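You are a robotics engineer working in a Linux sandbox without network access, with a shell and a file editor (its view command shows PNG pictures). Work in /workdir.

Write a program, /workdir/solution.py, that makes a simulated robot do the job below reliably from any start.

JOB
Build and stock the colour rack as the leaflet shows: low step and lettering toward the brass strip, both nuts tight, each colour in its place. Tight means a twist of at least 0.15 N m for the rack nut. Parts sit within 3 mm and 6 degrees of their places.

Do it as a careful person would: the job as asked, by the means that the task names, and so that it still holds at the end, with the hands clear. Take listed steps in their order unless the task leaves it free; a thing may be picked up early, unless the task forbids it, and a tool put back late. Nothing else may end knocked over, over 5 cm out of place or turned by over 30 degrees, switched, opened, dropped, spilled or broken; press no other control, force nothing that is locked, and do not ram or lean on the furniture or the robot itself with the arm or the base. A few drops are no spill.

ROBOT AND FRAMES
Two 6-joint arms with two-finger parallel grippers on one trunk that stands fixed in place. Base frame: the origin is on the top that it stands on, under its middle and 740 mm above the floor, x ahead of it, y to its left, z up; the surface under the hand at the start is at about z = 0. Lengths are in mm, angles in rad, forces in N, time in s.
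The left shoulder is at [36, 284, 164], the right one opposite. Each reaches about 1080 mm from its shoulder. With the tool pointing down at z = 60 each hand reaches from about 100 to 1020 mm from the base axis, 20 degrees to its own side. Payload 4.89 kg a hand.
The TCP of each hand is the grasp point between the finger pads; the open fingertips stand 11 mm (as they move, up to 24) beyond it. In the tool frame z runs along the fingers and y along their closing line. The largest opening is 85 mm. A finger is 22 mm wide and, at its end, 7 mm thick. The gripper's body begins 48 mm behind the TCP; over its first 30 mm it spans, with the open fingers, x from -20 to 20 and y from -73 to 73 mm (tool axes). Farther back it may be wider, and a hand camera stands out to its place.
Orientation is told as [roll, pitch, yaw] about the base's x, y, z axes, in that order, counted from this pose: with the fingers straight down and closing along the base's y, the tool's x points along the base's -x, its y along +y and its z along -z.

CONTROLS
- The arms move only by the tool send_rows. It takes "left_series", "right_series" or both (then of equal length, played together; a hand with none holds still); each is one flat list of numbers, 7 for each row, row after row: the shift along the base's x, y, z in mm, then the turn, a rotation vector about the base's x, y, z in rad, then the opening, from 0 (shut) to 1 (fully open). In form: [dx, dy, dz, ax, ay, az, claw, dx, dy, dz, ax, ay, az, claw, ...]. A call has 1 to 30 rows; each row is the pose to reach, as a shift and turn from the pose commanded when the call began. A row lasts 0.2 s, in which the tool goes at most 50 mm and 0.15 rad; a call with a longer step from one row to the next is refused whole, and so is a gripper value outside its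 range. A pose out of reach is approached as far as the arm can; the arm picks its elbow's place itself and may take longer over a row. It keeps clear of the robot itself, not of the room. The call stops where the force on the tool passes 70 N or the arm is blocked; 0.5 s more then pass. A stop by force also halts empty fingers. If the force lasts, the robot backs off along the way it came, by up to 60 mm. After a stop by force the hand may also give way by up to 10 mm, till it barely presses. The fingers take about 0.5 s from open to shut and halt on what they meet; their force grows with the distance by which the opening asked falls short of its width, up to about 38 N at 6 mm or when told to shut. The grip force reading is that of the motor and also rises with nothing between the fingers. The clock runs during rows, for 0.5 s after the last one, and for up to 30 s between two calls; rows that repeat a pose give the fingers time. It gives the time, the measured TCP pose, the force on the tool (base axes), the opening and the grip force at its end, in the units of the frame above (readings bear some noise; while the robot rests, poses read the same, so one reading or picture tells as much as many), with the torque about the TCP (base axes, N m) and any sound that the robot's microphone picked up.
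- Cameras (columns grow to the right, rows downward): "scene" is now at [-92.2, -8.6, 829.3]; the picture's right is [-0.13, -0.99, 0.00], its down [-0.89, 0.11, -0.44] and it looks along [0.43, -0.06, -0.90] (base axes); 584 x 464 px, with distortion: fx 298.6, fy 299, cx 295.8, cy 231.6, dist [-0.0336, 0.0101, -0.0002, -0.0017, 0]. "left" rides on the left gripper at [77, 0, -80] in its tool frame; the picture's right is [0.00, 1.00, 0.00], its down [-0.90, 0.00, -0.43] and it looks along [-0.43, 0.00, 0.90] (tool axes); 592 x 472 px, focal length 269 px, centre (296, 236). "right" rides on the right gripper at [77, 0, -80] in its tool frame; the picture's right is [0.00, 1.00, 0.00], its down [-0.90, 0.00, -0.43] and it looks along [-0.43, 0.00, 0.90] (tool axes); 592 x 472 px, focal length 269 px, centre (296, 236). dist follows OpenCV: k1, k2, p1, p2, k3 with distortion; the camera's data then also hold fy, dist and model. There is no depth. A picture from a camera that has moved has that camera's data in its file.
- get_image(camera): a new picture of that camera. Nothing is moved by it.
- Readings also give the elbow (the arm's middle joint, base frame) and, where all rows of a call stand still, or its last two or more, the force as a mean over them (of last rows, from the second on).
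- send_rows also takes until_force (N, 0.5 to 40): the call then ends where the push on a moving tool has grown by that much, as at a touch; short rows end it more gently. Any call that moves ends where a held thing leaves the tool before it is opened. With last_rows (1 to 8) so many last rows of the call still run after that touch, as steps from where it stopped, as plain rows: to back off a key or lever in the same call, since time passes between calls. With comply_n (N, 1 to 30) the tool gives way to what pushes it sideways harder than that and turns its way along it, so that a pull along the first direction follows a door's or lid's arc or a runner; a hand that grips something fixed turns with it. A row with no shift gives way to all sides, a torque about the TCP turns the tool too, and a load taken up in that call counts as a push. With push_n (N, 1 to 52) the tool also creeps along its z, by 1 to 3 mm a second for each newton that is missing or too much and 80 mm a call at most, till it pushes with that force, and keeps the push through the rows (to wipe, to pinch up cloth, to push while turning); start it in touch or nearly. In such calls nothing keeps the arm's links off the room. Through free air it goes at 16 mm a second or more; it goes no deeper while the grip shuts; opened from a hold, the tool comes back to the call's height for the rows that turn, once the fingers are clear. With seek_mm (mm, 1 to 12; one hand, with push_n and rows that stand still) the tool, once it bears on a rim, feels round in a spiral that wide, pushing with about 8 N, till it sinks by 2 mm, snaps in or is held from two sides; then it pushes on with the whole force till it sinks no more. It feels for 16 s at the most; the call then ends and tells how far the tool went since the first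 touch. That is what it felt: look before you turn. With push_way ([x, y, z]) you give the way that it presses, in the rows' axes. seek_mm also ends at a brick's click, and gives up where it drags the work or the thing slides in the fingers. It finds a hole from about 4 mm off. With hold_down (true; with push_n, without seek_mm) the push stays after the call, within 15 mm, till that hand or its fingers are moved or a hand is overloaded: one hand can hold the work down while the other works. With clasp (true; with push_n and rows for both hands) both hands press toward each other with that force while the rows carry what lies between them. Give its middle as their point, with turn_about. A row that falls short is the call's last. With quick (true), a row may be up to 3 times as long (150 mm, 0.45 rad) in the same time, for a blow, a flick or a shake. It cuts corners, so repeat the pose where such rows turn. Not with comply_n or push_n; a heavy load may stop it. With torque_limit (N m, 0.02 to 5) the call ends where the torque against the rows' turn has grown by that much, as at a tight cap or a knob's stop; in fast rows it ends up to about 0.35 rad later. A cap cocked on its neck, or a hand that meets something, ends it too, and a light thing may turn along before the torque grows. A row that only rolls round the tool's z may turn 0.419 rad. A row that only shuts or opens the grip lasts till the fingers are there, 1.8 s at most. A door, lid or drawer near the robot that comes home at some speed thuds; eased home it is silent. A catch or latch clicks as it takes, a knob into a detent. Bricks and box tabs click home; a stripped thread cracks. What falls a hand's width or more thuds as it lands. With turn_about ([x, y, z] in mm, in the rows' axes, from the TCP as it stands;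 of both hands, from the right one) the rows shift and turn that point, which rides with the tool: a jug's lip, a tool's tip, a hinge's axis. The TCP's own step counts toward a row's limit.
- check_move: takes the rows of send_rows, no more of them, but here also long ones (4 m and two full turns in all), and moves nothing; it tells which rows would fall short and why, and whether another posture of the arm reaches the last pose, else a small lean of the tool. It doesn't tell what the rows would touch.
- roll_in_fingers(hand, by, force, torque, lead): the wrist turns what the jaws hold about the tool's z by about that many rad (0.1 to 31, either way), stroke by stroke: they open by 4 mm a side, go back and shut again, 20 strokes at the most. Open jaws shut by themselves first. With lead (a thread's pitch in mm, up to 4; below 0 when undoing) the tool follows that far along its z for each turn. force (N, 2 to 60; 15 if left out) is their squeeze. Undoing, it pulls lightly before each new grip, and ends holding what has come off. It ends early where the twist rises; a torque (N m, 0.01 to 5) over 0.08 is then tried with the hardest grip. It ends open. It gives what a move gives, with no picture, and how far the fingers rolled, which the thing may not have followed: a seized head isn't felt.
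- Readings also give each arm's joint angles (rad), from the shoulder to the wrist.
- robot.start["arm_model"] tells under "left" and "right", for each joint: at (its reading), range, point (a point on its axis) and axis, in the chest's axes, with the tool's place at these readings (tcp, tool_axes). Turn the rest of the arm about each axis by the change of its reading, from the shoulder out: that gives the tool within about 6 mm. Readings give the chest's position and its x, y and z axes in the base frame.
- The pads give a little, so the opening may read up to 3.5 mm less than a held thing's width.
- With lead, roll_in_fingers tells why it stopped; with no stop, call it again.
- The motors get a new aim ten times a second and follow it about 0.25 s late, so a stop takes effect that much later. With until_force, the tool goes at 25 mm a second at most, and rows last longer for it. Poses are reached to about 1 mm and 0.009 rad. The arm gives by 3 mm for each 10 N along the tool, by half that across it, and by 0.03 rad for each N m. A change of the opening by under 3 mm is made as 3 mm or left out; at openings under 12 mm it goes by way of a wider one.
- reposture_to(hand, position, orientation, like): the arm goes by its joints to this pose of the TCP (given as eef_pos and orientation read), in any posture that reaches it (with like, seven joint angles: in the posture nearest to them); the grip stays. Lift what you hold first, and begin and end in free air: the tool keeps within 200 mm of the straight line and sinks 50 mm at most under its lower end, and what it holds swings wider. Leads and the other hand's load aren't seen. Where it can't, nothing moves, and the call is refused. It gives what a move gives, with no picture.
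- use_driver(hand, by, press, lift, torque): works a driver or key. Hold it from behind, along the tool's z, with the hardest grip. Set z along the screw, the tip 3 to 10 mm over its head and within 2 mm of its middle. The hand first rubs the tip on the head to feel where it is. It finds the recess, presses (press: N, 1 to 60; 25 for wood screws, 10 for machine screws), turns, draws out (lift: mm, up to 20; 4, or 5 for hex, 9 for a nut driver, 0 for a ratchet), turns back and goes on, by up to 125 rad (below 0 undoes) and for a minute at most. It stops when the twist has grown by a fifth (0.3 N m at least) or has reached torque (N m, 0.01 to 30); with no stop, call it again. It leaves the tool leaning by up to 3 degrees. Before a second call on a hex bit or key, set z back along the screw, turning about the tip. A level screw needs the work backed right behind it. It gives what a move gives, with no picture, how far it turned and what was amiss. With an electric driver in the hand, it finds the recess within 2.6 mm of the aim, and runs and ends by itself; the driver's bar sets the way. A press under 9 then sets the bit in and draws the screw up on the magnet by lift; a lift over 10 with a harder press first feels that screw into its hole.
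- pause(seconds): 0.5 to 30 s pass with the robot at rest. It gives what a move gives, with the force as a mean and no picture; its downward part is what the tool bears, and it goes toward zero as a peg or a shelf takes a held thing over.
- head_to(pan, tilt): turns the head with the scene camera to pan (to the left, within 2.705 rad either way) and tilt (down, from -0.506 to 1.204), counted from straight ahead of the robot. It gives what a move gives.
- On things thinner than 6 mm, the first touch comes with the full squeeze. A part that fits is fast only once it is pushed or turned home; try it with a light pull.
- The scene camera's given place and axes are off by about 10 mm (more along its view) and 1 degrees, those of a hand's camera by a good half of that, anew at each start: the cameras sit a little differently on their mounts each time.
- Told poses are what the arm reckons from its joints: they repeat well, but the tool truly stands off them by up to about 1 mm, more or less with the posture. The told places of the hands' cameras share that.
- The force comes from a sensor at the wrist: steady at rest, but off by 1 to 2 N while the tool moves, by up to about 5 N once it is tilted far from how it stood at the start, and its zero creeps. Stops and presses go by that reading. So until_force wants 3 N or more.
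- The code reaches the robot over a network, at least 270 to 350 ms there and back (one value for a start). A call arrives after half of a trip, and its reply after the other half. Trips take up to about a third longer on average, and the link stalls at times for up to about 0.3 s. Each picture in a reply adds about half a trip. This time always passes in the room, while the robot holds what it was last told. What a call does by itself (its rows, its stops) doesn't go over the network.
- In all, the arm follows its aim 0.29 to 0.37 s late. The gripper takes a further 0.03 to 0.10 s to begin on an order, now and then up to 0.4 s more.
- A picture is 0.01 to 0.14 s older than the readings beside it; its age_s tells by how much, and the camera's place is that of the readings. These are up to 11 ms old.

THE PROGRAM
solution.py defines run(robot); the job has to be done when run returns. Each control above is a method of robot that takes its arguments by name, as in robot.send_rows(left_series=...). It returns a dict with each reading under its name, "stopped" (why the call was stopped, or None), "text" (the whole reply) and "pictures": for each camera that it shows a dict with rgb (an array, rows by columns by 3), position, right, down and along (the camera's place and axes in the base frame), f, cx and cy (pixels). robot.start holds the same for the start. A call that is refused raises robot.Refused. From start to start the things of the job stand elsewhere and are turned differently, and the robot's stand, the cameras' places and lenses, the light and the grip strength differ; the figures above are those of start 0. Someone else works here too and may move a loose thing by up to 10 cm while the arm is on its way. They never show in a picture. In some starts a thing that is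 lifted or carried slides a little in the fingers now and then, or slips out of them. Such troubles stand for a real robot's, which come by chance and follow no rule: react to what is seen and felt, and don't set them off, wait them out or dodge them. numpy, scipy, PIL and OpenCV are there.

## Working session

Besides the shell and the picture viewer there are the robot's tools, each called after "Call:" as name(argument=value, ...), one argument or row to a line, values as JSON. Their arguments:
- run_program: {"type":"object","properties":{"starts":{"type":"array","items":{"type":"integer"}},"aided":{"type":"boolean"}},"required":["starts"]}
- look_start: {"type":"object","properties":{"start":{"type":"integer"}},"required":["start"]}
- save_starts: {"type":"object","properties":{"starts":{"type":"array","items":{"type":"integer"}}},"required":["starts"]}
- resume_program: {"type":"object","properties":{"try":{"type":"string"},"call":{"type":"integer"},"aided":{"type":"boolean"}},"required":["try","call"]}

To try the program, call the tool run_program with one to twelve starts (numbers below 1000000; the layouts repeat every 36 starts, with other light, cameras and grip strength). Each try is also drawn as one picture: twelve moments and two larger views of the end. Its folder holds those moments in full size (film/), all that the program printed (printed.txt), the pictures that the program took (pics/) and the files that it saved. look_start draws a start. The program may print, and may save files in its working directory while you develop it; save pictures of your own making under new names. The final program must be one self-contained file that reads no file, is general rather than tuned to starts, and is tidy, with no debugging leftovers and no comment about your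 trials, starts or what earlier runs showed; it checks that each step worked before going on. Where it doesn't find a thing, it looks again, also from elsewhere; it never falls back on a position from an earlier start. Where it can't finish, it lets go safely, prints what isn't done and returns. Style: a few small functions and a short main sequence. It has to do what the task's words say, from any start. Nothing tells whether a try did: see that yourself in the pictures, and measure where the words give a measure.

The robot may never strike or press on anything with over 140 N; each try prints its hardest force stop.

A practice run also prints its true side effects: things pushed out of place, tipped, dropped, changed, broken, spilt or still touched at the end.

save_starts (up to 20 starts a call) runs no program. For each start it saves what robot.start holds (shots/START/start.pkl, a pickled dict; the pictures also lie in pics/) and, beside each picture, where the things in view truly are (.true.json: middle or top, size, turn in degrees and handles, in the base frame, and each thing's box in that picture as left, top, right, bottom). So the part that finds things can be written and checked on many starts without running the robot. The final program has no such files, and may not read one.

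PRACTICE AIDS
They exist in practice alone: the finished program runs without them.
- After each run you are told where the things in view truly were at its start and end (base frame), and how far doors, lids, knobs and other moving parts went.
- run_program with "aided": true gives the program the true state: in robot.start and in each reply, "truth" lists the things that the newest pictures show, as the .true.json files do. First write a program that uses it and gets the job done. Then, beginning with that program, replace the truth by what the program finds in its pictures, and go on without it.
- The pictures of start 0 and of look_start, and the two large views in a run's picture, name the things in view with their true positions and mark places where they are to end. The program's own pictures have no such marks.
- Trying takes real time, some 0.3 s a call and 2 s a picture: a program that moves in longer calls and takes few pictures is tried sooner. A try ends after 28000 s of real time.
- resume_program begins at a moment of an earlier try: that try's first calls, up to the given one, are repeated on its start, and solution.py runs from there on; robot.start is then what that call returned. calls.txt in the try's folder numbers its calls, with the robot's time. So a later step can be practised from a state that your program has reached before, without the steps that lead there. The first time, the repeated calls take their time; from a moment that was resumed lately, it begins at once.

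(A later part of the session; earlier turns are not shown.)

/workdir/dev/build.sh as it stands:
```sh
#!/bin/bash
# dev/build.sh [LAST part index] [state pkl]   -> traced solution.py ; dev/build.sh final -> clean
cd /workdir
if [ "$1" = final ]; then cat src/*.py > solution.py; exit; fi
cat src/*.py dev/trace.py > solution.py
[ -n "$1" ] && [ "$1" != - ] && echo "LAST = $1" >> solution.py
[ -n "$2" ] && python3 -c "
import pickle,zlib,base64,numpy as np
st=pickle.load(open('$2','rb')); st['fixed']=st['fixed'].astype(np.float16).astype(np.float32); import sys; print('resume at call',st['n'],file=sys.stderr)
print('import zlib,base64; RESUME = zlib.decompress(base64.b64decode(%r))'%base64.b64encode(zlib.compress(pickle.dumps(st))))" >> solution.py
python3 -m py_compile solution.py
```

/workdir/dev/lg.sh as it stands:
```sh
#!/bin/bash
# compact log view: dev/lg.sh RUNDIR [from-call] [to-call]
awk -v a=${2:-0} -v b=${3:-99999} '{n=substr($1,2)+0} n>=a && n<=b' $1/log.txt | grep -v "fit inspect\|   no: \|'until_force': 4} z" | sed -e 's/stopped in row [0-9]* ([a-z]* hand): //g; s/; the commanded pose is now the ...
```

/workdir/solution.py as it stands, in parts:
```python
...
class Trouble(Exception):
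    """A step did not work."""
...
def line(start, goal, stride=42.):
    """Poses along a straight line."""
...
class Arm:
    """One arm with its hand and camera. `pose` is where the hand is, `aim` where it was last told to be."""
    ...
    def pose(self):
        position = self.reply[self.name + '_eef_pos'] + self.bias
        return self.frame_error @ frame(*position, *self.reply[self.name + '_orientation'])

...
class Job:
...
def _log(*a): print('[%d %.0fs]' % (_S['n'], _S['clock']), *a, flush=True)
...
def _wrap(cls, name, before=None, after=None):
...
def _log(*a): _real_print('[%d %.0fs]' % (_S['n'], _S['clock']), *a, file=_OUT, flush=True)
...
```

```bash
cd /workdir; cat runs/023_start1/calls.txt | tail -16 | cut -c1-400
dev/build.sh 1 runs/021_start1/state00.pkl
cat >> solution.py <<'E'
def _peek(j, arm, tag):
    r = j.robot.get_image(camera=arm.name)
    _log('  peek', tag, 'hand', arm.pose[:3, 3], 'open', arm.opening, 'grip', arm.reply[arm.name + '_finger_force'], [(x['centre'], x['tilt']) for x in r['truth'] if 'side' in x['name']])
_wrap(Job, 'measure', lambda j, arm, part: _peek(j, arm, 'arrived'))
Job.look_for = lambda j, part: (_ for _ in ()).throw(Trouble('dev'))
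_follow = Arm.follow
def follow(a, poses, **k):
    if a.load and not k:
        ps = [a.aim] + poses
        poses = [r for p, q in zip(ps, ps[1:]) for r in line(p, q, 6.)]
    return _follow(a, poses, **k)
Arm.follow = follow
E
```

```text
76 136.3 s check_move
77 136.7 s check_move
78 142.5 s send_rows
79 142.8 s get_image
80 144.7 s send_rows
81 145.1 s get_image
82 146.7 s send_rows
83 150.7 s send_rows
84 152.3 s send_rows
85 154.3 s send_rows
86 156.4 s send_rows
87 156.7 s get_image
88 157.3 s check_move
89 159.4 s send_rows
90 161.0 s send_rows
91 163.4 s send_rowsresume at call 75
```

Call:
resume_program(
  try="runs/021_start1",
  call=75,
  aided=true,
)

```text
start 1: the program ran to its end; ended at 331 s after 76 calls; force stops 0; side effects: none; picture: runs/024_start1/film.png
truly, at the start (base frame, mm): marble plinth middle [402.0, -186.0, 9.0], turned -90.0 degrees; stepped side middle [337.0, 75.0, 62.0], turned -93.0 degrees; stepped side middle [334.0, 23.0, 62.0], turned -93.0 degrees; rack shelf middle [368.0, -366.0, 6.0], turned 0.0 degrees; rack shelf middle [311.0, -442.0, 6.0], turned 0.0 degrees; rack shelf middle [379.0, -603.0, 6.0], turned -48.0 degrees; back board middle [596.0, -447.0, 69.0], turned -106.0 degrees; gold glitter pot middle [71.0, -116.0, 13.0], turned -180.0 degrees; pink glitter pot middle [148.0, -205.0, 13.0], turned -10.0 degrees; silver glitter pot middle [131.0, -136.0, 13.0], turned 127.0 degrees; teal glitter pot middle [271.0, -268.0, 13.0], turned 100.0 degrees; black powder jar middle [287.0, 215.0, 21.0], turned -153.0 degrees; beige powder jar middle [484.0, 53.0, 21.0], turned -5.0 degrees; purple powder jar middle [250.0, -153.0, 21.0], turned 171.0 degrees; yellow powder jar middle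 [193.0, 34.0, 21.0], turned 6.0 degrees; red lacquer bottle middle [411.0, 142.0, 34.0], turned -108.0 degrees
truly, at the end (base frame, mm): marble plinth middle [402.0, -186.0, 9.0], turned -90.0 degrees; stepped side middle [405.0, -300.0, 64.0], turned -90.0 degrees; stepped side middle [403.0, -72.0, 64.0], turned -89.0 degrees; rack shelf middle [368.0, -366.0, 6.0], turned 0.0 degrees; rack shelf middle [311.0, -442.0, 6.0], turned 0.0 degrees; rack shelf middle [379.0, -603.0, 6.0], turned -48.0 degrees; back board middle [596.0, -447.0, 69.0], turned -106.0 degrees; gold glitter pot middle [71.0, -116.0, 13.0], turned -180.0 degrees; pink glitter pot middle [148.0, -205.0, 13.0], turned -10.0 degrees; silver glitter pot middle [131.0, -136.0, 13.0], turned 127.0 degrees; teal glitter pot middle [271.0, -268.0, 13.0], turned 100.0 degrees; black powder jar middle [287.0, 215.0, 21.0], turned -153.0 degrees; beige powder jar middle [484.0, 53.0, 21.0], turned -5.0 degrees; purple powder jar middle [250.0, -153.0, 21.0], turned 171.0 degrees; yellow powder jar middle [193.0, 34.0, 21.0], turned 6.0 degrees; red lacquer bottle middle [411.0, 142.0, 34.0], turned -108.0 degrees
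Not done: dev stop
```

```bash
cd /workdir; W=220 dev/lg.sh runs/024_start1 | head -60; W=200 dev/lg.sh runs/021_start1 75 | head -70
```

```text
[75 0s] ==== part 0 side
[78 142s] plan left hand [355.1 21.74 80.7 0. 0. -0.05] w 6 x 22 turn 0.00
[79 142s] fit side left agree 0.82 [-0.1 -0.16 0. ] [ 0. 0. -5.]
[81 145s] fit side left agree 0.80 [-0.47 0. 0. ] [0. 0. 3.]
[84 152s] picked, opening 6.0 F [0.3, 0.1, 0.8]
[89 165s] peek arrived hand [424.9 -94.67 112.63] open 6.0 grip 26.2 [([337.0, 75.0, 62.0], 0), ([405.0, -95.0, 93.0], 0)]
[90 165s] fit fit_rack plinth left agree 0.91 [0.15 0.41 0.71] [0. 0. 1.]
[97 185s] fit measure side right agree 0.92 [0.55 0. 0.08] [-0. 3. -0.]
[101 194s] lower: short -0.7 F [0.4, 0.6, 0.9]
[107 203s] fit fit_rack plinth left agree 1.00 [-0.34 -0.41 -0.48] [ 0. 0. -3.]
[107 203s] seated [-0.25 -0.3 0. 0. 0. 0.48]
[107 203s] ==== part 1 side
[115 235s] plan right hand [357.92 72.86 80.7 0. 0. -0.05] w 6 x 22 turn 0.00
[116 235s] fit side right agree 0.90 [-0.65 0.24 0. ] [ 0. 0. -0.]
[118 238s] fit side right agree 0.83 [-0.39 0.21 0. ] [ 0. 0. -0.]
[121 245s] picked, opening 6.0 F [0.1, 0.7, 1.0]
[129 276s] peek arrived hand [ 426.23 -279.07 112.93] open 6.0 grip 25.8 [([406.0, -279.0, 94.0], 0), ([403.0, -72.0, 64.0], 0)]
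[130 276s] fit fit_rack plinth right agree 0.84 [ 0.16 0.52 -0.12] [ 0. 0. -0.]
[139 310s] fit measure side left agree 0.95 [ 0.06 -0. 0.59] [-0. 2. 0.]
[145 322s] lower: short 0.5 F [0.3, 0.4, 0.4]
[151 331s] fit fit_rack plinth right agree 0.91 [-0.04 -0.35 -0.39] [0. 0. 1.]
[151 331s] seated [-0.04 -0.49 0. 0. 0. -0.39]
[75 135s] survey plinth(399,-186) side(335,74) side(333,22) shelf(366,-366) shelf(310,-443) shelf(378,-604) nut(193,-93) nut(142,232) back(597,-448) red(410,140) orange(478,228) green(159,91) blue(363
[75 135s] ==== part 0 side
[78 153s] plan left hand [355.1 21.74 80.7 0. 0. -0.05] w 6 x 22 turn 0.00
[79 153s] fit side left agree 0.89 [-0.51 -0.29 0. ] [ 0. 0. -4.]
[81 156s] fit side left agree 0.82 [-0.06 0.16 0. ] [0. 0. 2.]
[84 163s] picked, opening 6.0 F [0.0, 0.3, 0.0]
[88 169s] send_rows {} z 112.2 F [-0.2, -0.1, 0.3] open 0.0 the held thing left the tool {} 
[88 169s] !! travel the left hand did not arrive: the held thing left the tool
[96 181s] find side False [401.91 -94.61 31.79 0.01 0.01 0. ]
[99 188s] find side False [401.91 -94.61 31.79 0.01 0.01 0. ]
[114 212s] plan left hand [357.92 72.86 80.7 0. 0. -0.05] w 6 x 22 turn 0.00
[115 212s] fit side left agree 0.87 [-0.62 0.33 0. ] [ 0. 0. -5.]
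[117 214s] fit side left agree 0.87 [-0.05 0.07 0. ] [0. 0. 7.]
[120 222s] picked, opening 6.0 F [0.2, 0.1, -0.2]
[132 249s] fit fit_rack plinth left agree 0.53 [0.04 0.18 0.88] [0. 0. 1.]
[132 249s] fit measure side right agree 0.29 [ 0.84 -0.01 11.49] [ -0. -12. -0.]
[132 249s] !! measure it is not seen in the fingers
[136 257s] lower: short 7.6 F [-0.2, 0.5, 1.2]
[144 269s] find side True [318.18 74.42 0. 0. 0. -0.05]
[147 274s] plan left hand [340.15 73.23 80.7 0. 0. -0.05] w 6 x 22 turn 0.00
[148 274s] fit side left agree 0.79 [-1.51 0.19 0. ] [0. 0. 4.]
[150 276s] fit side left agree 0.73 [-0.02 0.34 0. ] [ 0. 0. -0.]
[153 284s] picked, opening 6.0 F [0.2, 0.1, 0.6]
[165 311s] fit fit_rack plinth left agree 0.54 [ 0.16 0.1 -0.22] [ 0. 0. -0.]
[165 311s] fit measure side right agree 0.22 [-7.22 -0.01 -2.26] [ 0. 159. -0.]
[165 311s] !! measure it is not seen in the fingers
[169 319s] send_rows {} z 266.2 F [-0.1, 0.0, -0.2] open 85.2 {'heard': 'thud'} 
[173 324s] find side False [403.14 -95.22 32.63 -0. -0. 0. ]
[176 330s] find side False [403.14 -95.22 32.63 -0. -0. 0. ]
[188 348s] find side False [403.14 -95.22 32.63 -0. -0. 0. ]
[204 386s] find side False [403.14 -95.22 32.63 -0. -0. 0. ]
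[204 386s] !! look_for it was not found
[220 419s] plan right hand [407.31 70.62 80.7 0. 0. 3.05] w 6 x 22 turn 0.00
[221 419s] fit side right agree 0.48 [11.7 1.13 0. ] [ 0. 0. 48.]
[221 419s] !! pick it is not where it was seen
[223 424s] !! install the side is not in the rack: it is not where it was seen
```

```bash
cd /workdir
dev/build.sh
```

```text
(no output)
```

Call:
run_program(
  starts=[0,4,2,7],
  aided=true,
)

```text
start 0: the program ran to its end; ended at 1897 s after 897 calls; force stops 0; side effects: none; picture: runs/025_start0/film.png
truly, at the start (base frame, mm): marble plinth middle [376.0, -5.0, 9.0], turned -90.0 degrees; stepped side middle [272.0, 231.0, 62.0], turned -84.0 degrees; stepped side middle [278.0, 179.0, 62.0], turned -84.0 degrees; rack shelf middle [294.0, -215.0, 6.0], turned -1.0 degrees; rack shelf middle [592.0, -329.0, 6.0], turned -85.0 degrees; rack shelf middle [297.0, -460.0, 6.0], turned 42.0 degrees; back board middle [494.0, -285.0, 69.0], turned -90.0 degrees; gold glitter pot middle [195.0, -8.0, 13.0], turned -155.0 degrees; pink glitter pot middle [270.0, -299.0, 13.0], turned -161.0 degrees; silver glitter pot middle [153.0, 163.0, 13.0], turned 66.0 degrees; teal glitter pot middle [448.0, 182.0, 13.0], turned 117.0 degrees; black powder jar middle [282.0, 441.0, 21.0], turned -134.0 degrees; beige powder jar middle [189.0, 307.0, 21.0], turned 95.0 degrees; purple powder jar middle [76.0, 57.0, 21.0], turned -98.0 degrees; yellow powder jar middle [258.0, 362.0, 21.0], turned 25.0 degrees; red lacquer bottle middle [451.0, 267.0, 34.0], turned 9.0 degrees
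truly, at the end (base frame, mm): marble plinth middle [376.0, -5.0, 9.0], turned -90.0 degrees; stepped side middle [378.0, -118.0, 64.0], turned -91.0 degrees; stepped side middle [379.0, 109.0, 64.0], turned -90.0 degrees; rack shelf middle [321.0, -4.0, 44.0], turned -90.0 degrees; rack shelf middle [369.0, -4.0, 72.0], turned 90.0 degrees; rack shelf middle [415.0, -4.0, 99.0], turned 90.0 degrees; back board middle [449.0, -5.0, 139.0], turned -90.0 degrees; gold glitter pot middle [320.0, 71.0, 56.0], turned 160.0 degrees; pink glitter pot middle [320.0, 21.0, 56.0], turned -162.0 degrees; silver glitter pot middle [320.0, -29.0, 56.0], turned 65.0 degrees; teal glitter pot middle [320.0, -78.0, 56.0], turned 163.0 degrees; black powder jar middle [369.0, 70.0, 92.0], turned 68.0 degrees; beige powder jar middle [368.0, 21.0, 92.0], turned 27.0 degrees; purple powder jar middle [370.0, -29.0, 92.0], turned 13.0 degrees; yellow powder jar middle [367.0, -79.0, 92.0], turned -66.0 degrees; red lacquer bottle middle [414.0, 71.0, 133.0], turned 8.0 degrees

start 4: the program ran to its end; ended at 1488 s after 620 calls; force stops 0; side effects: none; picture: runs/025_start4/film.png
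truly, at the start (base frame, mm): marble plinth middle [417.0, -168.0, 9.0], turned -94.0 degrees; stepped side middle [385.0, 70.0, 62.0], turned -93.0 degrees; stepped side middle [382.0, 18.0, 62.0], turned -93.0 degrees; rack shelf middle [319.0, -359.0, 6.0], turned -2.0 degrees; rack shelf middle [304.0, -620.0, 6.0], turned 1.0 degrees; rack shelf middle [281.0, -513.0, 6.0], turned -4.0 degrees; back board middle [594.0, -447.0, 69.0], turned -59.0 degrees; gold glitter pot middle [460.0, -432.0, 13.0], turned 39.0 degrees; pink glitter pot middle [121.0, -220.0, 13.0], turned 70.0 degrees; silver glitter pot middle [276.0, -65.0, 13.0], turned 35.0 degrees; teal glitter pot middle [247.0, -165.0, 13.0], turned -54.0 degrees; black powder jar middle [157.0, -157.0, 21.0], turned 141.0 degrees; beige powder jar middle [135.0, 98.0, 21.0], turned 164.0 degrees; purple powder jar middle [417.0, 187.0, 21.0], turned 43.0 degrees; yellow powder jar middle [183.0, 180.0, 21.0], turned -66.0 degrees; red lacquer bottle middle [117.0, 35.0, 34.0], turned -30.0 degrees
truly, at the end (base frame, mm): marble plinth middle [417.0, -168.0, 9.0], turned -94.0 degrees; stepped side middle [412.0, -281.0, 64.0], turned -94.0 degrees; stepped side middle [426.0, -54.0, 64.0], turned -94.0 degrees; rack shelf middle [362.0, -164.0, 44.0], turned 86.0 degrees; rack shelf middle [456.0, -169.0, 99.0], turned 87.0 degrees; rack shelf middle [409.0, -167.0, 72.0], turned 86.0 degrees; back board middle [489.0, -172.0, 139.0], turned -94.0 degrees; gold glitter pot middle [367.0, -91.0, 56.0], turned 34.0 degrees; pink glitter pot middle [362.0, -140.0, 56.0], turned 67.0 degrees; silver glitter pot middle [359.0, -190.0, 56.0], turned 32.0 degrees; teal glitter pot middle [356.0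, -239.0, 56.0], turned -59.0 degrees; black powder jar middle [413.0, -91.0, 92.0], turned 137.0 degrees; beige powder jar middle [410.0, -142.0, 92.0], turned 161.0 degrees; purple powder jar middle [407.0, -192.0, 92.0], turned 39.0 degrees; yellow powder jar middle [403.0, -242.0, 92.0], turned -69.0 degrees; red lacquer bottle middle [460.0, -94.0, 133.0], turned 146.0 degrees

start 2: the program ran to its end; ended at 1287 s after 707 calls; force stops 0; side effects: none; picture: runs/025_start2/film.png
truly, at the start (base frame, mm): marble plinth middle [364.0, -128.0, 9.0], turned -85.0 degrees; stepped side middle [279.0, 177.0, 62.0], turned -80.0 degrees; stepped side middle [288.0, 125.0, 62.0], turned -80.0 degrees; rack shelf middle [316.0, -310.0, 6.0], turned 0.0 degrees; rack shelf middle [292.0, -396.0, 6.0], turned -2.0 degrees; rack shelf middle [203.0, -527.0, 6.0], turned 176.0 degrees; back board middle [508.0, -434.0, 69.0], turned -82.0 degrees; gold glitter pot middle [139.0, -130.0, 13.0], turned 150.0 degrees; pink glitter pot middle [76.0, -254.0, 13.0], turned -169.0 degrees; silver glitter pot middle [81.0, -116.0, 13.0], turned -125.0 degrees; teal glitter pot middle [114.0, -25.0, 13.0], turned 22.0 degrees; black powder jar middle [269.0, 258.0, 21.0], turned 120.0 degrees; beige powder jar middle [285.0, 372.0, 21.0], turned -20.0 degrees; purple powder jar middle [404.0, 79.0, 21.0], turned 91.0 degrees; yellow powder jar middle [359.0, 264.0, 21.0], turned -71.0 degrees; red lacquer bottle middle [159.0, 363.0, 34.0], turned -140.0 degrees
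truly, at the end (base frame, mm): marble plinth middle [364.0, -128.0, 9.0], turned -85.0 degrees; stepped side middle [376.0, -241.0, 64.0], turned -85.0 degrees; stepped side middle [358.0, -15.0, 64.0], turned -86.0 degrees; rack shelf middle [311.0, -132.0, 44.0], turned 95.0 degrees; rack shelf middle [357.0, -129.0, 72.0], turned -85.0 degrees; rack shelf middle [404.0, -125.0, 99.0], turned 95.0 degrees; back board middle [437.0, -123.0, 139.0], turned -85.0 degrees; gold glitter pot middle [139.0, -130.0, 13.0], turned 150.0 degrees; silver glitter pot middle [81.0, -116.0, 13.0], turned -125.0 degrees; teal glitter pot middle [114.0, -25.0, 13.0], turned 22.0 degrees; black powder jar middle [269.0, 258.0, 21.0], turned 120.0 degrees; beige powder jar middle [285.0, 372.0, 21.0], turned -20.0 degrees; purple powder jar middle [404.0, 79.0, 21.0], turned 91.0 degrees; yellow powder jar middle [359.0, 264.0, 21.0], turned -71.0 degrees; red lacquer bottle middle [159.0, 363.0, 34.0], turned -140.0 degrees; orange lacquer bottle middle [8.0, 139.0, 34.0], turned 64.0 degrees
Not done: the red bottle is not in the rack: the right hand has no free way

start 7: the program ran to its end; ended at 1462 s after 579 calls; force stops 0; side effects: cr powder black is still touched; picture: runs/025_start7/film.png
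truly, at the start (base frame, mm): marble plinth middle [401.0, -70.0, 9.0], turned -90.0 degrees; stepped side middle [339.0, 181.0, 62.0], turned -90.0 degrees; stepped side middle [339.0, 129.0, 62.0], turned -90.0 degrees; rack shelf middle [262.0, -256.0, 6.0], turned 5.0 degrees; rack shelf middle [276.0, -344.0, 6.0], turned 6.0 degrees; rack shelf middle [287.0, -491.0, 6.0], turned -167.0 degrees; back board middle [595.0, -348.0, 69.0], turned -109.0 degrees; gold glitter pot middle [246.0, -116.0, 13.0], turned -108.0 degrees; pink glitter pot middle [266.0, 2.0, 13.0], turned -151.0 degrees; silver glitter pot middle [144.0, 182.0, 13.0], turned 121.0 degrees; teal glitter pot middle [212.0, 1.0, 13.0], turned 16.0 degrees; black powder jar middle [175.0, 249.0, 21.0], turned -95.0 degrees; beige powder jar middle [292.0, 368.0, 21.0], turned -43.0 degrees; purple powder jar middle [503.0, 173.0, 21.0], turned -70.0 degrees; yellow powder jar middle [103.0, 295.0, 21.0], turned 89.0 degrees; red lacquer bottle middle [380.0, 291.0, 34.0], turned 168.0 degrees
truly, at the end (base frame, mm): marble plinth middle [402.0, -70.0, 9.0], turned -90.0 degrees; stepped side middle [406.0, 44.0, 64.0], turned -90.0 degrees; rack shelf middle [348.0, -69.0, 44.0], turned -90.0 degrees; rack shelf middle [396.0, -69.0, 72.0], turned -90.0 degrees; rack shelf middle [442.0, -70.0, 99.0], turned -90.0 degrees; back board middle [475.0, -70.0, 139.0], turned -90.0 degrees; gold glitter pot middle [246.0, -116.0, 13.0], turned -108.0 degrees; pink glitter pot middle [266.0, 2.0, 13.0], turned -151.0 degrees; silver glitter pot middle [144.0, 182.0, 13.0], turned 121.0 degrees; teal glitter pot middle [212.0, 1.0, 13.0], turned 16.0 degrees; black powder jar middle [197.0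, 248.0, 30.0], turned -95.0 degrees; beige powder jar middle [292.0, 368.0, 21.0], turned -43.0 degrees; yellow powder jar middle [103.0, 295.0, 21.0], turned 89.0 degrees; red lacquer bottle middle [442.0, 5.0, 133.0], turned 169.0 degrees; orange lacquer bottle middle [441.0, -45.0, 133.0], turned 118.0 degrees; green lacquer bottle middle [441.0, -95.0, 133.0], turned -140.0 degrees
Not done: the right hand did not arrive: out of reach
```

```bash
cd /workdir; for s in 0 4 2 7; do echo "--- $s"; W=170 dev/lg.sh runs/025_start$s | grep "!!\|SEEK\|find\|off course\|====" | awk '/====/{h=$0; next} {if(h){print h; h=""} print}' | head -40; done
```

```text
--- 0
[72 130s] ==== part 0 side
[98 201s] off course left [-0.1 -0. 2.1] F [3.8, -0.2, 4.7] bias [ 0.7 -0.63 -0.4 ]
[99 203s] off course left [0. 0. 2.1] F [0.6, -0.5, 0.2] bias [ 0.7 -0.63 -0.4 ]
[198 398s] ==== part 4 shelf
[208 410s] !! pick it is not where it was seen
[222 425s] find shelf True [ 376.25 -508.33 0. 0. 0. 0.72]
[245 469s] off course right [0. 0.1 2. ] F [-0.1, 0.0, 2.0] bias [0.26 0.16 0.27]
[246 471s] off course right [-0.1 0. 2. ] F [-0.3, 0.1, 0.0] bias [0.26 0.16 0.27]
[383 1068s] ==== part 10 green bottle
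[406 1126s] off course right [0.1 0. 2. ] F [-0.6, -1.7, 4.7] bias [ 0.48 0.19 -0.3 ]
[407 1128s] off course right [0.1 0. 2. ] F [-0.1, -0.8, 0.0] bias [ 0.48 0.19 -0.3 ]
[409 1130s] ==== part 11 blue bottle
[427 1163s] off course right [0.2 0.1 2. ] F [-1.3, -1.3, 8.2] bias [ 0.13 0.29 -0.17]
[428 1165s] off course right [0.2 0.1 2. ] F [0.1, -0.5, 0.3] bias [ 0.13 0.29 -0.17]
[429 1167s] off course right [ 0.2 -0.6 -1.9] F [0.2, -0.5, -0.5] bias [ 0.13 0.29 -0.17]
[627 1404s] ==== part 14 purple jar
[650 1468s] send_rows SEEK z 115.5 F [-0.9, -0.8, 1.8] open 29.7 it sank and bears again, or is held from two sides {'the left tool went since the first touch': [4.8, 0.3
[771 1595s] ==== part 16 gold pot
[796 1645s] off course right [0.32 0.04 2.24] F [-0.2, -0.8, 5.6] bias [0.23 0.07 0.13]
[797 1647s] off course right [0.32 0.14 2.24] F [0.3, -0.1, -0.1] bias [0.23 0.07 0.13]
[865 1819s] ==== part 19 teal pot
[890 1879s] send_rows SEEK z 78.5 F [0.5, 0.0, 1.8] open 29.7 it sank and bears again, or is held from two sides {'the right tool went since the first touch': [0.8, 0.3, 
--- 4
[101 197s] ==== part 1 side
[136 291s] off course right [0.1 0. 2. ] F [-1.6, -0.6, 6.1] bias [ 0.09 -0.23 0.25]
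[175 353s] ==== part 3 shelf
[208 402s] off course right [0. 0.1 2. ] F [-0.9, -0.3, 5.8] bias [0.05 0.6 0.12]
[213 410s] ==== part 4 shelf
[236 451s] off course right [0. 0.1 2. ] F [-1.2, -0.2, 6.3] bias [0.08 0.04 0.01]
[289 839s] ==== part 7 back board
[317 904s] off course right [0.1 0. 2. ] F [-0.1, -0.1, 3.9] bias [-0.18 0.01 0.16]
[343 952s] ==== part 9 orange bottle
[361 984s] off course right [0.1 0.1 2. ] F [-0.9, 0.1, 5.6] bias [-0.17 0.05 0.21]
[362 986s] off course right [0.1 0.1 2. ] F [0.0, 0.1, 0.8] bias [-0.17 0.05 0.21]
[406 1058s] ==== part 12 black jar
[433 1114s] off course right [0.2 0.1 2. ] F [0.1, 0.4, 1.3] bias [0.08 0.07 0.05]
[435 1116s] ==== part 13 beige jar
[454 1148s] off course right [0.2 0.1 2. ] F [0.0, 0.1, 0.5] bias [-0.27 0.07 0.19]
[456 1150s] ==== part 14 purple jar
[475 1185s] off course right [0.1 0.1 2. ] F [-0.1, 0.3, 0.8] bias [0.09 0.33 0.07]
[498 1222s] ==== part 16 gold pot
[523 1292s] send_rows SEEK z 75.7 F [-4.3, 2.1, 8.9] open 29.6 {'the right tool went since the first touch': [2.7, -2.1, 0.0]} the right tool went since the first touch: 
[525 1296s] off course right [-0.1 0.1 2.1] F [0.2, 0.5, -0.2] bias [-0.01 0.32 0.15]
[526 1297s] off course right [ 1.4 0.1 -2.8] F [0.0, 0.2, -0.7] bias [-0.01 0.32 0.15]
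--- 2
[72 132s] ==== part 0 side
[75 152s] off course left [ 2.16 -0.49 -0.48] F [0.6, -0.7, -0.4] bias [-0.18 -1.08 -0.18]
[107 214s] ==== part 1 side
[120 239s] off course left [ 1.97 0.07 -0.53] F [0.4, 0.2, 0.1] bias [-0.05 -0.99 -0.27]
[139 276s] off course left [ 0. -0.1 2. ] F [-0.5, 0.0, 4.7] bias [ 0.04 -1.16 0.16]
[140 278s] off course left [ 0. -0.1 2. ] F [0.1, -1.0, 0.3] bias [ 0.04 -1.16 0.16]
[144 283s] ==== part 2 shelf
[165 321s] off course left [ 0. -0.1 2. ] F [0.0, 0.0, 3.1] bias [-0.06 -1.19 -0.02]
[320 709s] ==== part 6 nut
[338 750s] !! travel the left hand did not arrive: the held thing left the tool
[346 760s] find nut True [471.54 288.25 0. 0. 0. 0. ]
[370 955s] ==== part 7 back board
[381 987s] !! pick it is not where it was seen
[389 1000s] find back board True [ 510.51 -432.99 5. 0.03 0. -1.42]
[421 1072s] send_rows SEEK z 203.8 F [-0.1, -2.1, 0.0] open 4.0 it sank and bears again, or is held from two sides {'the right tool went since the first touch': [0.4, -5.
[434 1093s] off course left [ 2.6 -0.08 -0.47] F [-1.3, -2.2, -1.4] bias [-0.08 -1.29 -0.04]
[438 1108s] off course left [ 0.37 -2.55 0.06] F [0.3, 0.2, 0.3] bias [ 0.09 -1.15 0.26]
[448 1128s] send_rows SEEK z 197.3 F [-0.5, -0.5, 1.4] open 4.0 it sank and bears again, or is held from two sides {'the right tool went since the first touch': [0.3, 0.3
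[454 1139s] ==== part 8 red bottle
[501 1169s] !! pick the right hand did not arrive: out of reach
[509 1181s] find red bottle True [158.76 364.32 0. 0. 0. 0. ]
[554 1181s] !! travel the right hand has no free way
[560 1210s] find red bottle True [158.83 364.02 0. 0. 0. 0. ]
[605 1210s] !! travel the right hand has no free way
[611 1238s] find red bottle True [158.88 363.79 0. 0. 0. 0. ]
[656 1238s] !! travel the right hand has no free way
[662 1267s] find red bottle True [158.92 364.19 0. 0. 0. 0. ]
[707 1267s] !! travel the right hand has no free way
[707 1267s] !! install the red bottle is not in the rack: the right hand has no free way
--- 7
[101 197s] ==== part 1 side
[125 249s] send_rows SEEK z 83.2 F [1.5, 0.4, 0.0] open 6.0 it sank and bears again, or is held from two sides {'the left tool went since the first touch': [-1.4, -0.7, 0
[131 258s] ==== part 2 shelf
[160 319s] send_rows SEEK z 61.7 F [0.7, 0.9, 6.7] open 44.0 {'the left tool went since the first touch': [-0.8, 0.3, -0.4]} the left tool went since the first touch: [-0
[161 320s] off course left [ 0. -0.1 2. ] F [0.9, 2.3, 11.6] bias [-0.9 -0.62 0.31]
[163 324s] off course left [-1.3 0.2 -2.6] F [0.5, 0.0, -0.6] bias [-0.9 -0.62 0.31]
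[166 329s] ==== part 3 shelf
[197 354s] off course left [ 0.82 -2.19 -0.23] F [0.6, 0.4, -0.5] bias [-0.53 -0.66 0.17]
[229 408s] off course left [ 0.1 -0.1 2. ] F [-0.8, 0.8, 4.6] bias [-1.22 -0.85 0.24]
[234 416s] ==== part 4 shelf
[237 432s] off course left [ 0.73 -2.14 -0.17] F [0.9, 0.1, -0.9] bias [-0.83 -0.71 0.03]
[265 474s] off course right [0. 0.1 2. ] F [-0.8, -0.3, 2.5] bias [ 0.15 -0.19 0.42]
[321 875s] ==== part 7 back board
[347 949s] off course left [ 1.21 -2.29 0.24] F [0.3, -0.6, 0.5] bias [-0.34 -0.36 0.14]
[352 963s] send_rows SEEK z 199.4 F [-0.6, -0.1, 0.9] open 4.0 it sank and bears again, or is held from two sides {'the right tool went since the first touch': [-0.1, -5.
[359 981s] off course left [ 1.83 0.76 -0.35] F [-0.1, -0.1, -0.4] bias [-0.34 -0.36 0.14]
[363 995s] off course left [-0.11 -1.99 0.69] F [0.7, -0.8, 0.5] bias [-0.96 -0.66 0.39]
[368 1016s] send_rows SEEK z 200.3 F [-0.4, 1.0, 0.1] open 4.0 it sank and bears again, or is held from two sides {'the right tool went since the first touch': [0.1, 2.7,
[385 1069s] send_rows SEEK z 200.0 F [0.6, 1.8, 0.5] open 4.0 it sank and bears again, or is held from two sides {'the right tool went since the first touch': [-0.9, 2.0,
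[386 1071s] !! insert it does not go in
[404 1102s] find back board True [ 598.81 -347.41 5. 0.06 0. -1.91]
[421 1141s] off course left [2.42 0.86 0.3 ] F [-0.4, -0.4, -1.0] bias [-0.89 -0.59 0.17]
[432 1173s] send_rows SEEK z 199.2 F [0.2, 1.9, -0.1] open 4.0 it sank and bears again, or is held from two sides {'the right tool went since the first touch': [-0.3, -6.
[439 1191s] off course left [ 2.4 0.54 -0.73] F [0.3, 0.6, -0.7] bias [-0.79 -0.79 0.35]
[443 1205s] off course left [ 0.57 -1.97 0.71] F [0.3, 0.3, -0.1] bias [-0.98 -0.53 0.31]
[448 1218s] send_rows SEEK z 193.1 F [-0.4, 0.9, 0.6] open 4.0 it sank and bears again, or is held from two sides {'the right tool went since the first touch': [-0.2, -0.
[449 1219s] off course right [0.1 0. 2. ] F [-1.3, -0.3, 4.8] bias [ 0.34 -0.41 0.5 ]
[454 1227s] ==== part 8 red bottle
[473 1258s] off course right [0.1 0. 2. ] F [-0.4, -0.1, 0.0] bias [ 0.67 -0.68 0.36]
[475 1260s] ==== part 9 orange bottle
[494 1291s] off course right [0.1 0.1 2. ] F [-0.2, -0.2, 0.4] bias [ 0.54 -0.24 0.24]
[538 1362s] ==== part 12 black jar
[564 1430s] send_rows SEEK z 118.1 F [-3.1, -5.0, 10.0] open 30.0 {'the right tool went since the first touch': [-3.8, 2.1, -0.3]} the right tool went since the first tou
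[565 1431s] off course right [ 0.3 0.8 -3.96] F [-0.4, 0.3, -1.3] bias [ 0.25 -0.26 0.23]
[576 1456s] off course right [-3.45 0.38 -0.29] F [-12.2, -0.1, 0.9] bias [ 0.74 -0.22 0.53]
[577 1457s] off course right [-2.92 0.3 7.03] F [-22.4, -0.2, 19.1] bias [ 0.74 -0.22 0.53]
[577 1457s] !! insert the right hand did not arrive: out of reach
[579 1462s] off course right [ 6.39 -0.61 -6.41] F [0.0, 0.1, 0.1] bias [ 0.74 -0.22 0.53]
[579 1462s] !! travel the right hand did not arrive: out of reach
```

View /workdir/runs/025_start0/film.png

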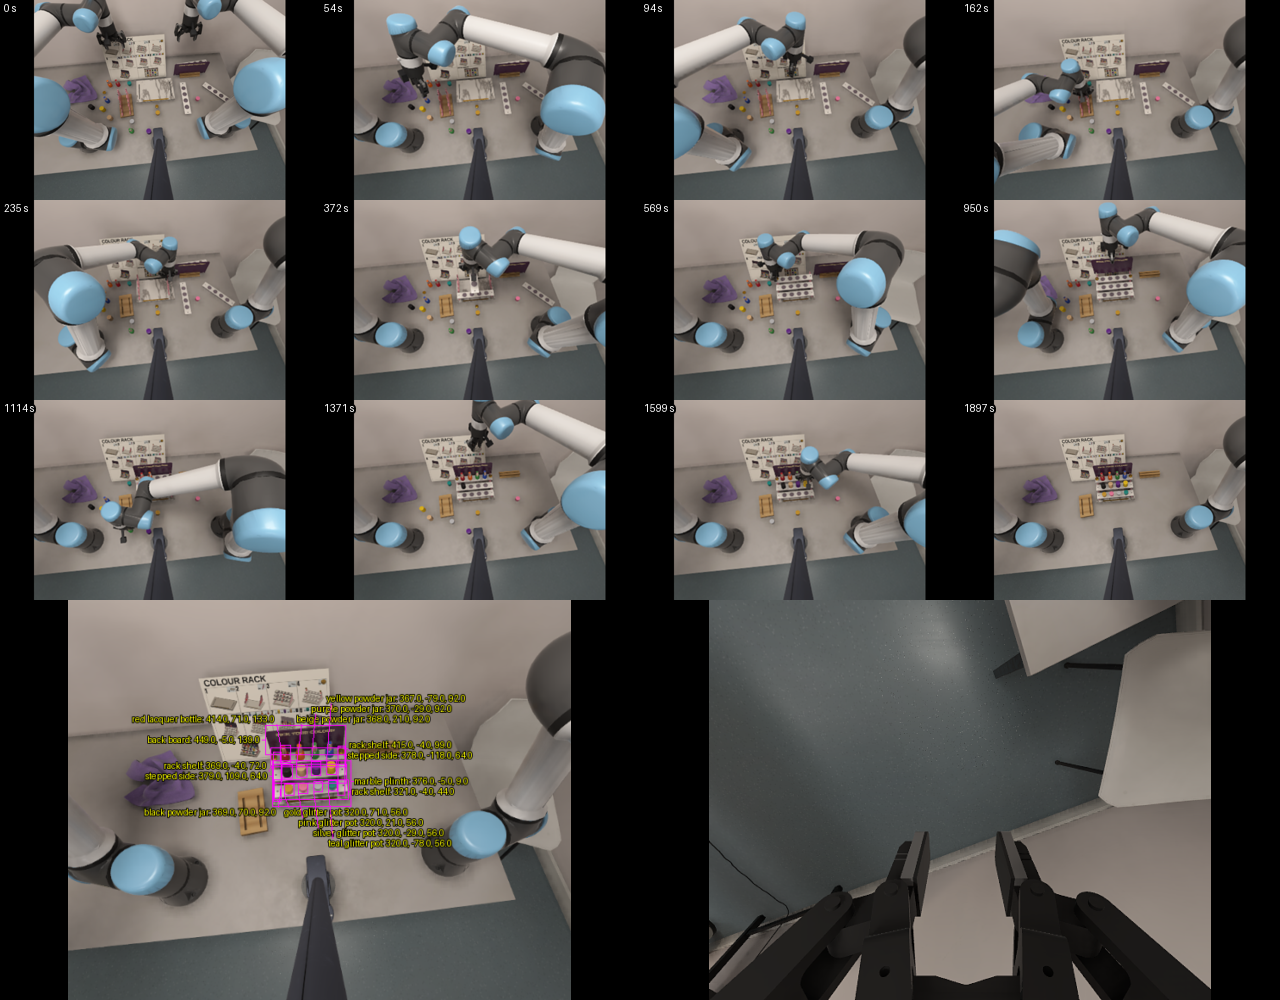

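```bash
cd /workdir; W=190 dev/lg.sh runs/025_start7 321 454; echo; W=230 dev/lg.sh runs/025_start7 538 580
```

```text
[321 875s] fit fit_rack plinth left agree 0.70 [ 0.21 0.56 -0.19] [ 0. 0. -0.]
[321 875s] seated [-0.35 -0.71 0. 0. 0. -0. ]
[321 875s] ==== part 7 back board
[329 904s] plan right hand [ 596.34 -348.87 123.58 -0.03 0. 1.23] w 4 x 0 turn 0.00
[330 904s] fit back board right agree 0.87 [-1.84 -3.58 -0. ] [-11. 0. 2.]
[332 906s] fit back board right agree 0.75 [-0.18 -0.06 0. ] [-2. 0. -2.]
[335 912s] picked, opening 4.0 F [0.5, 0.0, -0.1]
[340 921s] fit fit_rack plinth right agree 0.82 [-0.24 -0. 0.69] [0. 0. 0.]
[347 949s] off course left [ 1.21 -2.29 0.24] F [0.3, -0.6, 0.5] bias [-0.34 -0.36 0.14]
[347 949s] fit measure back board left agree 0.89 [ 1.57 -0. 1.41] [ 0. 2. -0.]
[351 957s] lower: short 13.1 F [-0.4, 0.3, -1.8]
[352 963s] send_rows SEEK z 199.4 F [-0.6, -0.1, 0.9] open 4.0 it sank and bears again, or is held from two sides {'the right tool went since the first touch': [-0.1, -5.0, -5.1]} the right 
[356 967s] fit fit_rack plinth right agree 0.83 [-0.03 -0.31 -0.12] [0. 0. 0.]
[359 981s] off course left [ 1.83 0.76 -0.35] F [-0.1, -0.1, -0.4] bias [-0.34 -0.36 0.14]
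[363 995s] off course left [-0.11 -1.99 0.69] F [0.7, -0.8, 0.5] bias [-0.96 -0.66 0.39]
[363 995s] fit measure back board left agree 0.91 [-1.54 0. 0.09] [ 0. 15. -0.]
[367 1004s] lower: short 12.2 F [-0.6, 1.2, 0.2]
[368 1016s] send_rows SEEK z 200.3 F [-0.4, 1.0, 0.1] open 4.0 it sank and bears again, or is held from two sides {'the right tool went since the first touch': [0.1, 2.7, -3.3]} the right to
[372 1020s] fit fit_rack plinth right agree 0.82 [-0.08 0.07 0.01] [ 0. 0. -1.]
[379 1048s] fit measure back board left agree 0.84 [ 1.39 -0. -0.04] [ -0. -10. 0.]
[384 1058s] lower: short 10.7 F [0.2, 0.3, -1.7]
[385 1069s] send_rows SEEK z 200.0 F [0.6, 1.8, 0.5] open 4.0 it sank and bears again, or is held from two sides {'the right tool went since the first touch': [-0.9, 2.0, -2.3]} the right to
[386 1071s] !! insert it does not go in
[396 1090s] lower: short 2.3 F [0.2, 0.1, -0.1]
[404 1102s] find back board True [ 598.81 -347.41 5. 0.06 0. -1.91]
[407 1110s] plan right hand [ 592.05 -345.02 123.43 0.06 0. -1.91] w 4 x 0 turn 0.00
[408 1110s] fit back board right agree 0.83 [ 0.33 -4.51 0. ] [-34. 0. -1.]
[410 1112s] fit back board right agree 0.77 [-0.42 -2. -0. ] [-15. 0. 1.]
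[413 1118s] picked, opening 4.0 F [-0.9, 0.9, 0.0]
[418 1127s] fit fit_rack plinth right agree 0.83 [ 0.26 -0.44 0.32] [ 0. 0. -1.]
[421 1141s] off course left [2.42 0.86 0.3 ] F [-0.4, -0.4, -1.0] bias [-0.89 -0.59 0.17]
[425 1155s] fit measure back board left agree 0.90 [-0.09 0. 1.94] [-0. 0. -0.]
[431 1165s] lower: short 19.3 F [0.5, 0.1, -2.1]
[432 1173s] send_rows SEEK z 199.2 F [0.2, 1.9, -0.1] open 4.0 it sank and bears again, or is held from two sides {'the right tool went since the first touch': [-0.3, -6.7, -5.6]} the right 
[436 1177s] fit fit_rack plinth right agree 0.84 [-0.16 0.35 0.07] [ 0. 0. -1.]
[439 1191s] off course left [ 2.4 0.54 -0.73] F [0.3, 0.6, -0.7] bias [-0.79 -0.79 0.35]
[443 1205s] off course left [ 0.57 -1.97 0.71] F [0.3, 0.3, -0.1] bias [-0.98 -0.53 0.31]
[443 1205s] fit measure back board left agree 0.77 [-1.34 -0. 0.61] [0. 2. 0.]
[447 1213s] lower: short 13.5 F [-0.2, 0.5, -1.0]
[448 1218s] send_rows SEEK z 193.1 F [-0.4, 0.9, 0.6] open 4.0 it sank and bears again, or is held from two sides {'the right tool went since the first touch': [-0.2, -0.1, -10.8]} the right
[449 1219s] off course right [0.1 0. 2. ] F [-1.3, -0.3, 4.8] bias [ 0.34 -0.41 0.5 ]
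[454 1227s] fit fit_rack plinth right agree 0.87 [-0.18 0.16 0.18] [0. 0. 3.]
[454 1227s] seated [ 1.15 0.98 0. 0. 0. -0.7 ]
[454 1227s] ==== part 8 red bottle

[538 1362s] fit fit_rack plinth right agree 0.88 [0.17 0.17 0.25] [0. 0. 0.]
[538 1362s] seated [ 0.16 -1.27 -0. 0. 0. 0. ]
[538 1362s] ==== part 12 black jar
[541 1371s] plan right hand [175.38 247.63 41.94 0. 0. 0. ] w 30 x 0 turn 0.00
[542 1371s] fit black jar right agree 0.78 [0.78 0.85 0. ] [0. 0. 0.]
[544 1373s] fit black jar right agree 0.70 [-0.13 -0.05 0. ] [0. 0. 0.]
[547 1377s] fit black jar right agree 0.75 [-0.99 -0.14 0. ] [0. 0. 0.]
[548 1380s] picked, opening 30.0 F [-0.9, -0.6, 2.0]
[553 1387s] fit fit_rack plinth right agree 0.95 [-0.4 0.2 0.33] [0. 0. 0.]
[553 1387s] fit measure shelf right agree 0.98 [-0.03 0.03 0. ] [0. 0. 0.]
[553 1387s] fit measure black jar right agree 0.45 [-2.1 -0.05 -0. ] [-0. 0. -0.]
[560 1408s] fit measure black jar left agree 0.50 [-8.42 -0. 4.22] [-0. 62. -0.]
[563 1412s] lower: short 8.6 F [-0.5, 0.2, 1.1]
[564 1430s] send_rows SEEK z 118.1 F [-3.1, -5.0, 10.0] open 30.0 {'the right tool went since the first touch': [-3.8, 2.1, -0.3]} the right tool went since the first touch: [-3.8, 2.1, -0.3]
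[565 1431s] off course right [ 0.3 0.8 -3.96] F [-0.4, 0.3, -1.3] bias [ 0.25 -0.26 0.23]
[568 1433s] fit fit_rack plinth right agree 0.91 [0.3 0.19 0.26] [0. 0. 0.]
[568 1433s] fit measure shelf right agree 0.98 [ 0.19 -0.22 0. ] [0. 0. 0.]
[568 1433s] fit measure black jar right agree 0.30 [-0.11 0.03 -0.01] [0. 0. 0.]
[575 1454s] fit measure black jar left agree 0.38 [-10.04 0. 6.84] [ 0. 54. 0.]
[576 1456s] off course right [-3.45 0.38 -0.29] F [-12.2, -0.1, 0.9] bias [ 0.74 -0.22 0.53]
[577 1457s] off course right [-2.92 0.3 7.03] F [-22.4, -0.2, 19.1] bias [ 0.74 -0.22 0.53]
[577 1457s] !! insert the right hand did not arrive: out of reach
[579 1462s] off course right [ 6.39 -0.61 -6.41] F [0.0, 0.1, 0.1] bias [ 0.74 -0.22 0.53]
[579 1462s] !! travel the right hand did not arrive: out of reach
```

```bash
cd /workdir; W=190 dev/lg.sh runs/025_start2 320 512; grep -c "no:" runs/025_start2/log.txt; awk '{n=substr($1,2)+0} n>=454 && n<=556' runs/025_start2/log.txt | grep "no:" | cut -d' ' -f3- | sed 's/[0-9]\+/N/g' | sort | uniq -c
```

```text
[320 709s] fit fit_rack plinth right agree 0.80 [0.1 0.03 0.14] [ 0. 0. -3.]
[320 709s] seated [-0.36 -0.54 0. 0. 0. 0. ]
[320 709s] ==== part 6 nut
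[327 735s] plan left hand [466.33 292.29 27.94 0. 0. 0. ] w 22.6 x 0 turn 0.00
[328 735s] fit nut left agree 0.81 [ 0.24 -0.22 0. ] [0. 0. 0.]
[330 737s] fit nut left agree 0.94 [0.03 0.12 0. ] [0. 0. 0.]
[333 741s] fit nut left agree 0.96 [ 0.34 -0.05 0. ] [0. 0. 0.]
[334 744s] picked, opening 22.9 F [-0.1, -0.6, -0.3]
[338 750s] send_rows {} z 162.3 F [0.3, -0.8, 0.0] open 13.6 the held thing left the tool {'heard': 'thud'} 
[338 750s] !! travel the left hand did not arrive: the held thing left the tool
[346 760s] find nut True [471.54 288.25 0. 0. 0. 0. ]
[349 766s] plan left hand [471.54 288.25 27.94 0. 0. -0.39] w 22.6 x 0 turn 0.00
[350 766s] fit nut left agree 0.83 [-0.04 0.19 0. ] [ 0. 0. -0.]
[352 769s] fit nut left agree 0.94 [ 0.32 -0.39 0. ] [0. 0. 0.]
[355 773s] fit nut left agree 0.97 [-0.22 0.18 0. ] [0. 0. 0.]
[356 775s] picked, opening 22.9 F [0.4, 0.1, 0.1]
[361 784s] fit fit_rack plinth left agree 0.91 [ 0.11 0.4 -0.98] [0. 0. 4.]
[361 784s] fit measure nut left agree 1.00 [ 0.44 0.02 -0. ] [ 0. 0. -0.]
[363 790s] lower: short 4.1 F [0.4, -0.6, 0.5]
[364 854s] roll_in_fingers  z 133.9 F [0.4, -0.3, 0.3] open 34.8 {'fingers rolled': 19.373, 'strokes': 7} fingers rolled: 19.373 | strokes: 7
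[365 914s] roll_in_fingers  z 131.2 F [-0.1, -0.3, -0.3] open 34.8 {'fingers rolled': 15.708, 'strokes': 6} fingers rolled: 15.708 | strokes: 6
[367 952s] roll_in_fingers  z 130.7 F [0.4, -0.1, 0.2] open 34.8 the twist at the wrist rose to the torque asked for {'fingers rolled': 3.613, 'strokes': 4} fingers rolled: 3.613 | strokes: 
[370 955s] fit fit_rack plinth left agree 0.94 [-0.49 -0.34 -0.16] [0. 0. 4.]
[370 955s] seated [ 0.14 -0.12 -0. 0. 0. -0. ]
[370 955s] ==== part 7 back board
[378 985s] plan right hand [ 507.91 -433.88 123.61 0.03 0. -1.42] w 4 x 0 turn 0.00
[379 985s] fit back board right agree 0.87 [-1.47 -6.21 0. ] [-40. 0. -1.]
[381 987s] fit back board right agree 0.73 [ 3.97 -1.94 0. ] [-17. 0. 1.]
[381 987s] !! pick it is not where it was seen
[389 1000s] find back board True [ 510.51 -432.99 5. 0.03 0. -1.42]
[392 1005s] plan right hand [ 507.54 -433.43 123.61 -0.03 0. 1.72] w 4 x 0 turn 0.00
[393 1005s] fit back board right agree 0.89 [-3.53 -0.65 0. ] [-1. 0. 2.]
[395 1008s] fit back board right agree 0.85 [-1.13 1.67 -0. ] [13. 0. -1.]
[398 1014s] picked, opening 4.0 F [-1.4, -0.4, 0.0]
[403 1022s] fit fit_rack plinth right agree 0.99 [-0.1 0.23 0.67] [ 0. 0. -1.]
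[406 1037s] send_rows {} z 342.9 F [-1.4, -1.8, -1.2] open 85.1 {'left hand out of reach, approached as far as the arm can': 'row 29 (row 29: the arm would meet the other arm; short by 16.0 
[412 1055s] fit measure back board left agree 0.72 [5.63 0. 1.72] [ 0. 2. -0.]
[420 1069s] lower: short 17.3 F [-0.8, -1.4, 0.0]
[421 1072s] send_rows SEEK z 203.8 F [-0.1, -2.1, 0.0] open 4.0 it sank and bears again, or is held from two sides {'the right tool went since the first touch': [0.4, -5.1, -5.6]} the right 
[425 1076s] fit fit_rack plinth right agree 0.97 [ 0.1 -0.16 0.12] [0. 0. 0.]
[434 1093s] off course left [ 2.6 -0.08 -0.47] F [-1.3, -2.2, -1.4] bias [-0.08 -1.29 -0.04]
[438 1108s] off course left [ 0.37 -2.55 0.06] F [0.3, 0.2, 0.3] bias [ 0.09 -1.15 0.26]
[438 1108s] fit measure back board left agree 0.74 [-4.43 0. -4.38] [ 0. 41. -0.]
[447 1123s] lower: short 12.6 F [-0.9, -1.3, 0.1]
[448 1128s] send_rows SEEK z 197.3 F [-0.5, -0.5, 1.4] open 4.0 it sank and bears again, or is held from two sides {'the right tool went since the first touch': [0.3, 0.3, -11.2]} the right 
[454 1139s] fit fit_rack plinth right agree 0.99 [ 0.09 -0.09 -0.5 ] [ 0. 0. -2.]
[454 1139s] seated [ 0.01 1.51 0. 0. 0. -0.24]
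[454 1139s] ==== part 8 red bottle
[496 1163s] plan right hand [165.85 357.49 68.28 0. -0.65 2.36] w 17.5 x -11 turn 0.00
[497 1163s] fit red bottle right agree 1.00 [-1.6 0.51 0. ] [0. 0. 0.]
[499 1165s] fit red bottle right agree 1.00 [0.45 0.2 0. ] [0. 0. 0.]
[501 1169s] send_rows {'until_force': 6} z 89.4 F [0.5, -0.4, 1.4] open 28.4 {'right hand out of reach, approached as far as the arm can': "row 3 (row 3: the arm would meet the robot's body;
[501 1169s] !! pick the right hand did not arrive: out of reach
[509 1181s] find red bottle True [158.76 364.32 0. 0. 0. 0. ]
273
      8    no: right hand would fall short: row N (row N: the arm would meet the robot's body; short by N.N mm and N.N rad; 
      4    no: right hand would fall short: row N, N (row N: the arm would meet the other arm; short by N.N mm and N.N rad;
     13    no: right hand would fall short: row N, N (row N: the arm would meet the other arm; short by N.N mm and N.N rad; 
     22    no: right hand would fall short: row N, N, N (row N: the arm would meet the other arm; short by N.N mm and N.N 
      7    no: right hand would fall short: row N, N, N (row N: the arm would meet the other arm; short by N.N mm and N.N r
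      5    no: right hand would fall short: row N, N, N, N (row N: the arm would meet the other arm; short by N.N mm and N.N
      1    no: right hand would fall short: row N, N, N, N, N (row N: the arm would meet the other arm; short by N.N mm and 
      6    no: right hand would fall short: row N, N, N, N, N (row N: the arm would meet the other arm; short by N.N mm and N
      2    no: right hand would fall short: row N, N, N, N, N, N (row N: the arm would meet the other arm; short by N.N mm a
      2    no: right hand would fall short: row N, N, N, N, N, N (row N: the arm would meet the other arm; short by N.N mm an
      6    no: right hand would fall short: row N, N, N, N, N, N, N (row N: the arm would meet the other arm; short by N.N m
      3    no: right hand would fall short: row N, N, N, N, N, N, N (row N: the arm would meet the other arm; short by N.N mm
      3    no: right hand would fall short: row N, N, N, N, N, N, N, N (row N: the arm would meet the other arm; short by N.N
      1    no: right hand would fall short: row N, N, N, N, N, N, N, N, N (row N: the arm would meet the other arm; short by 
      1    no: right hand would fall short: row N, N, N, N, N, N, N, N, N, N (row N: the arm would meet the other arm; short
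```

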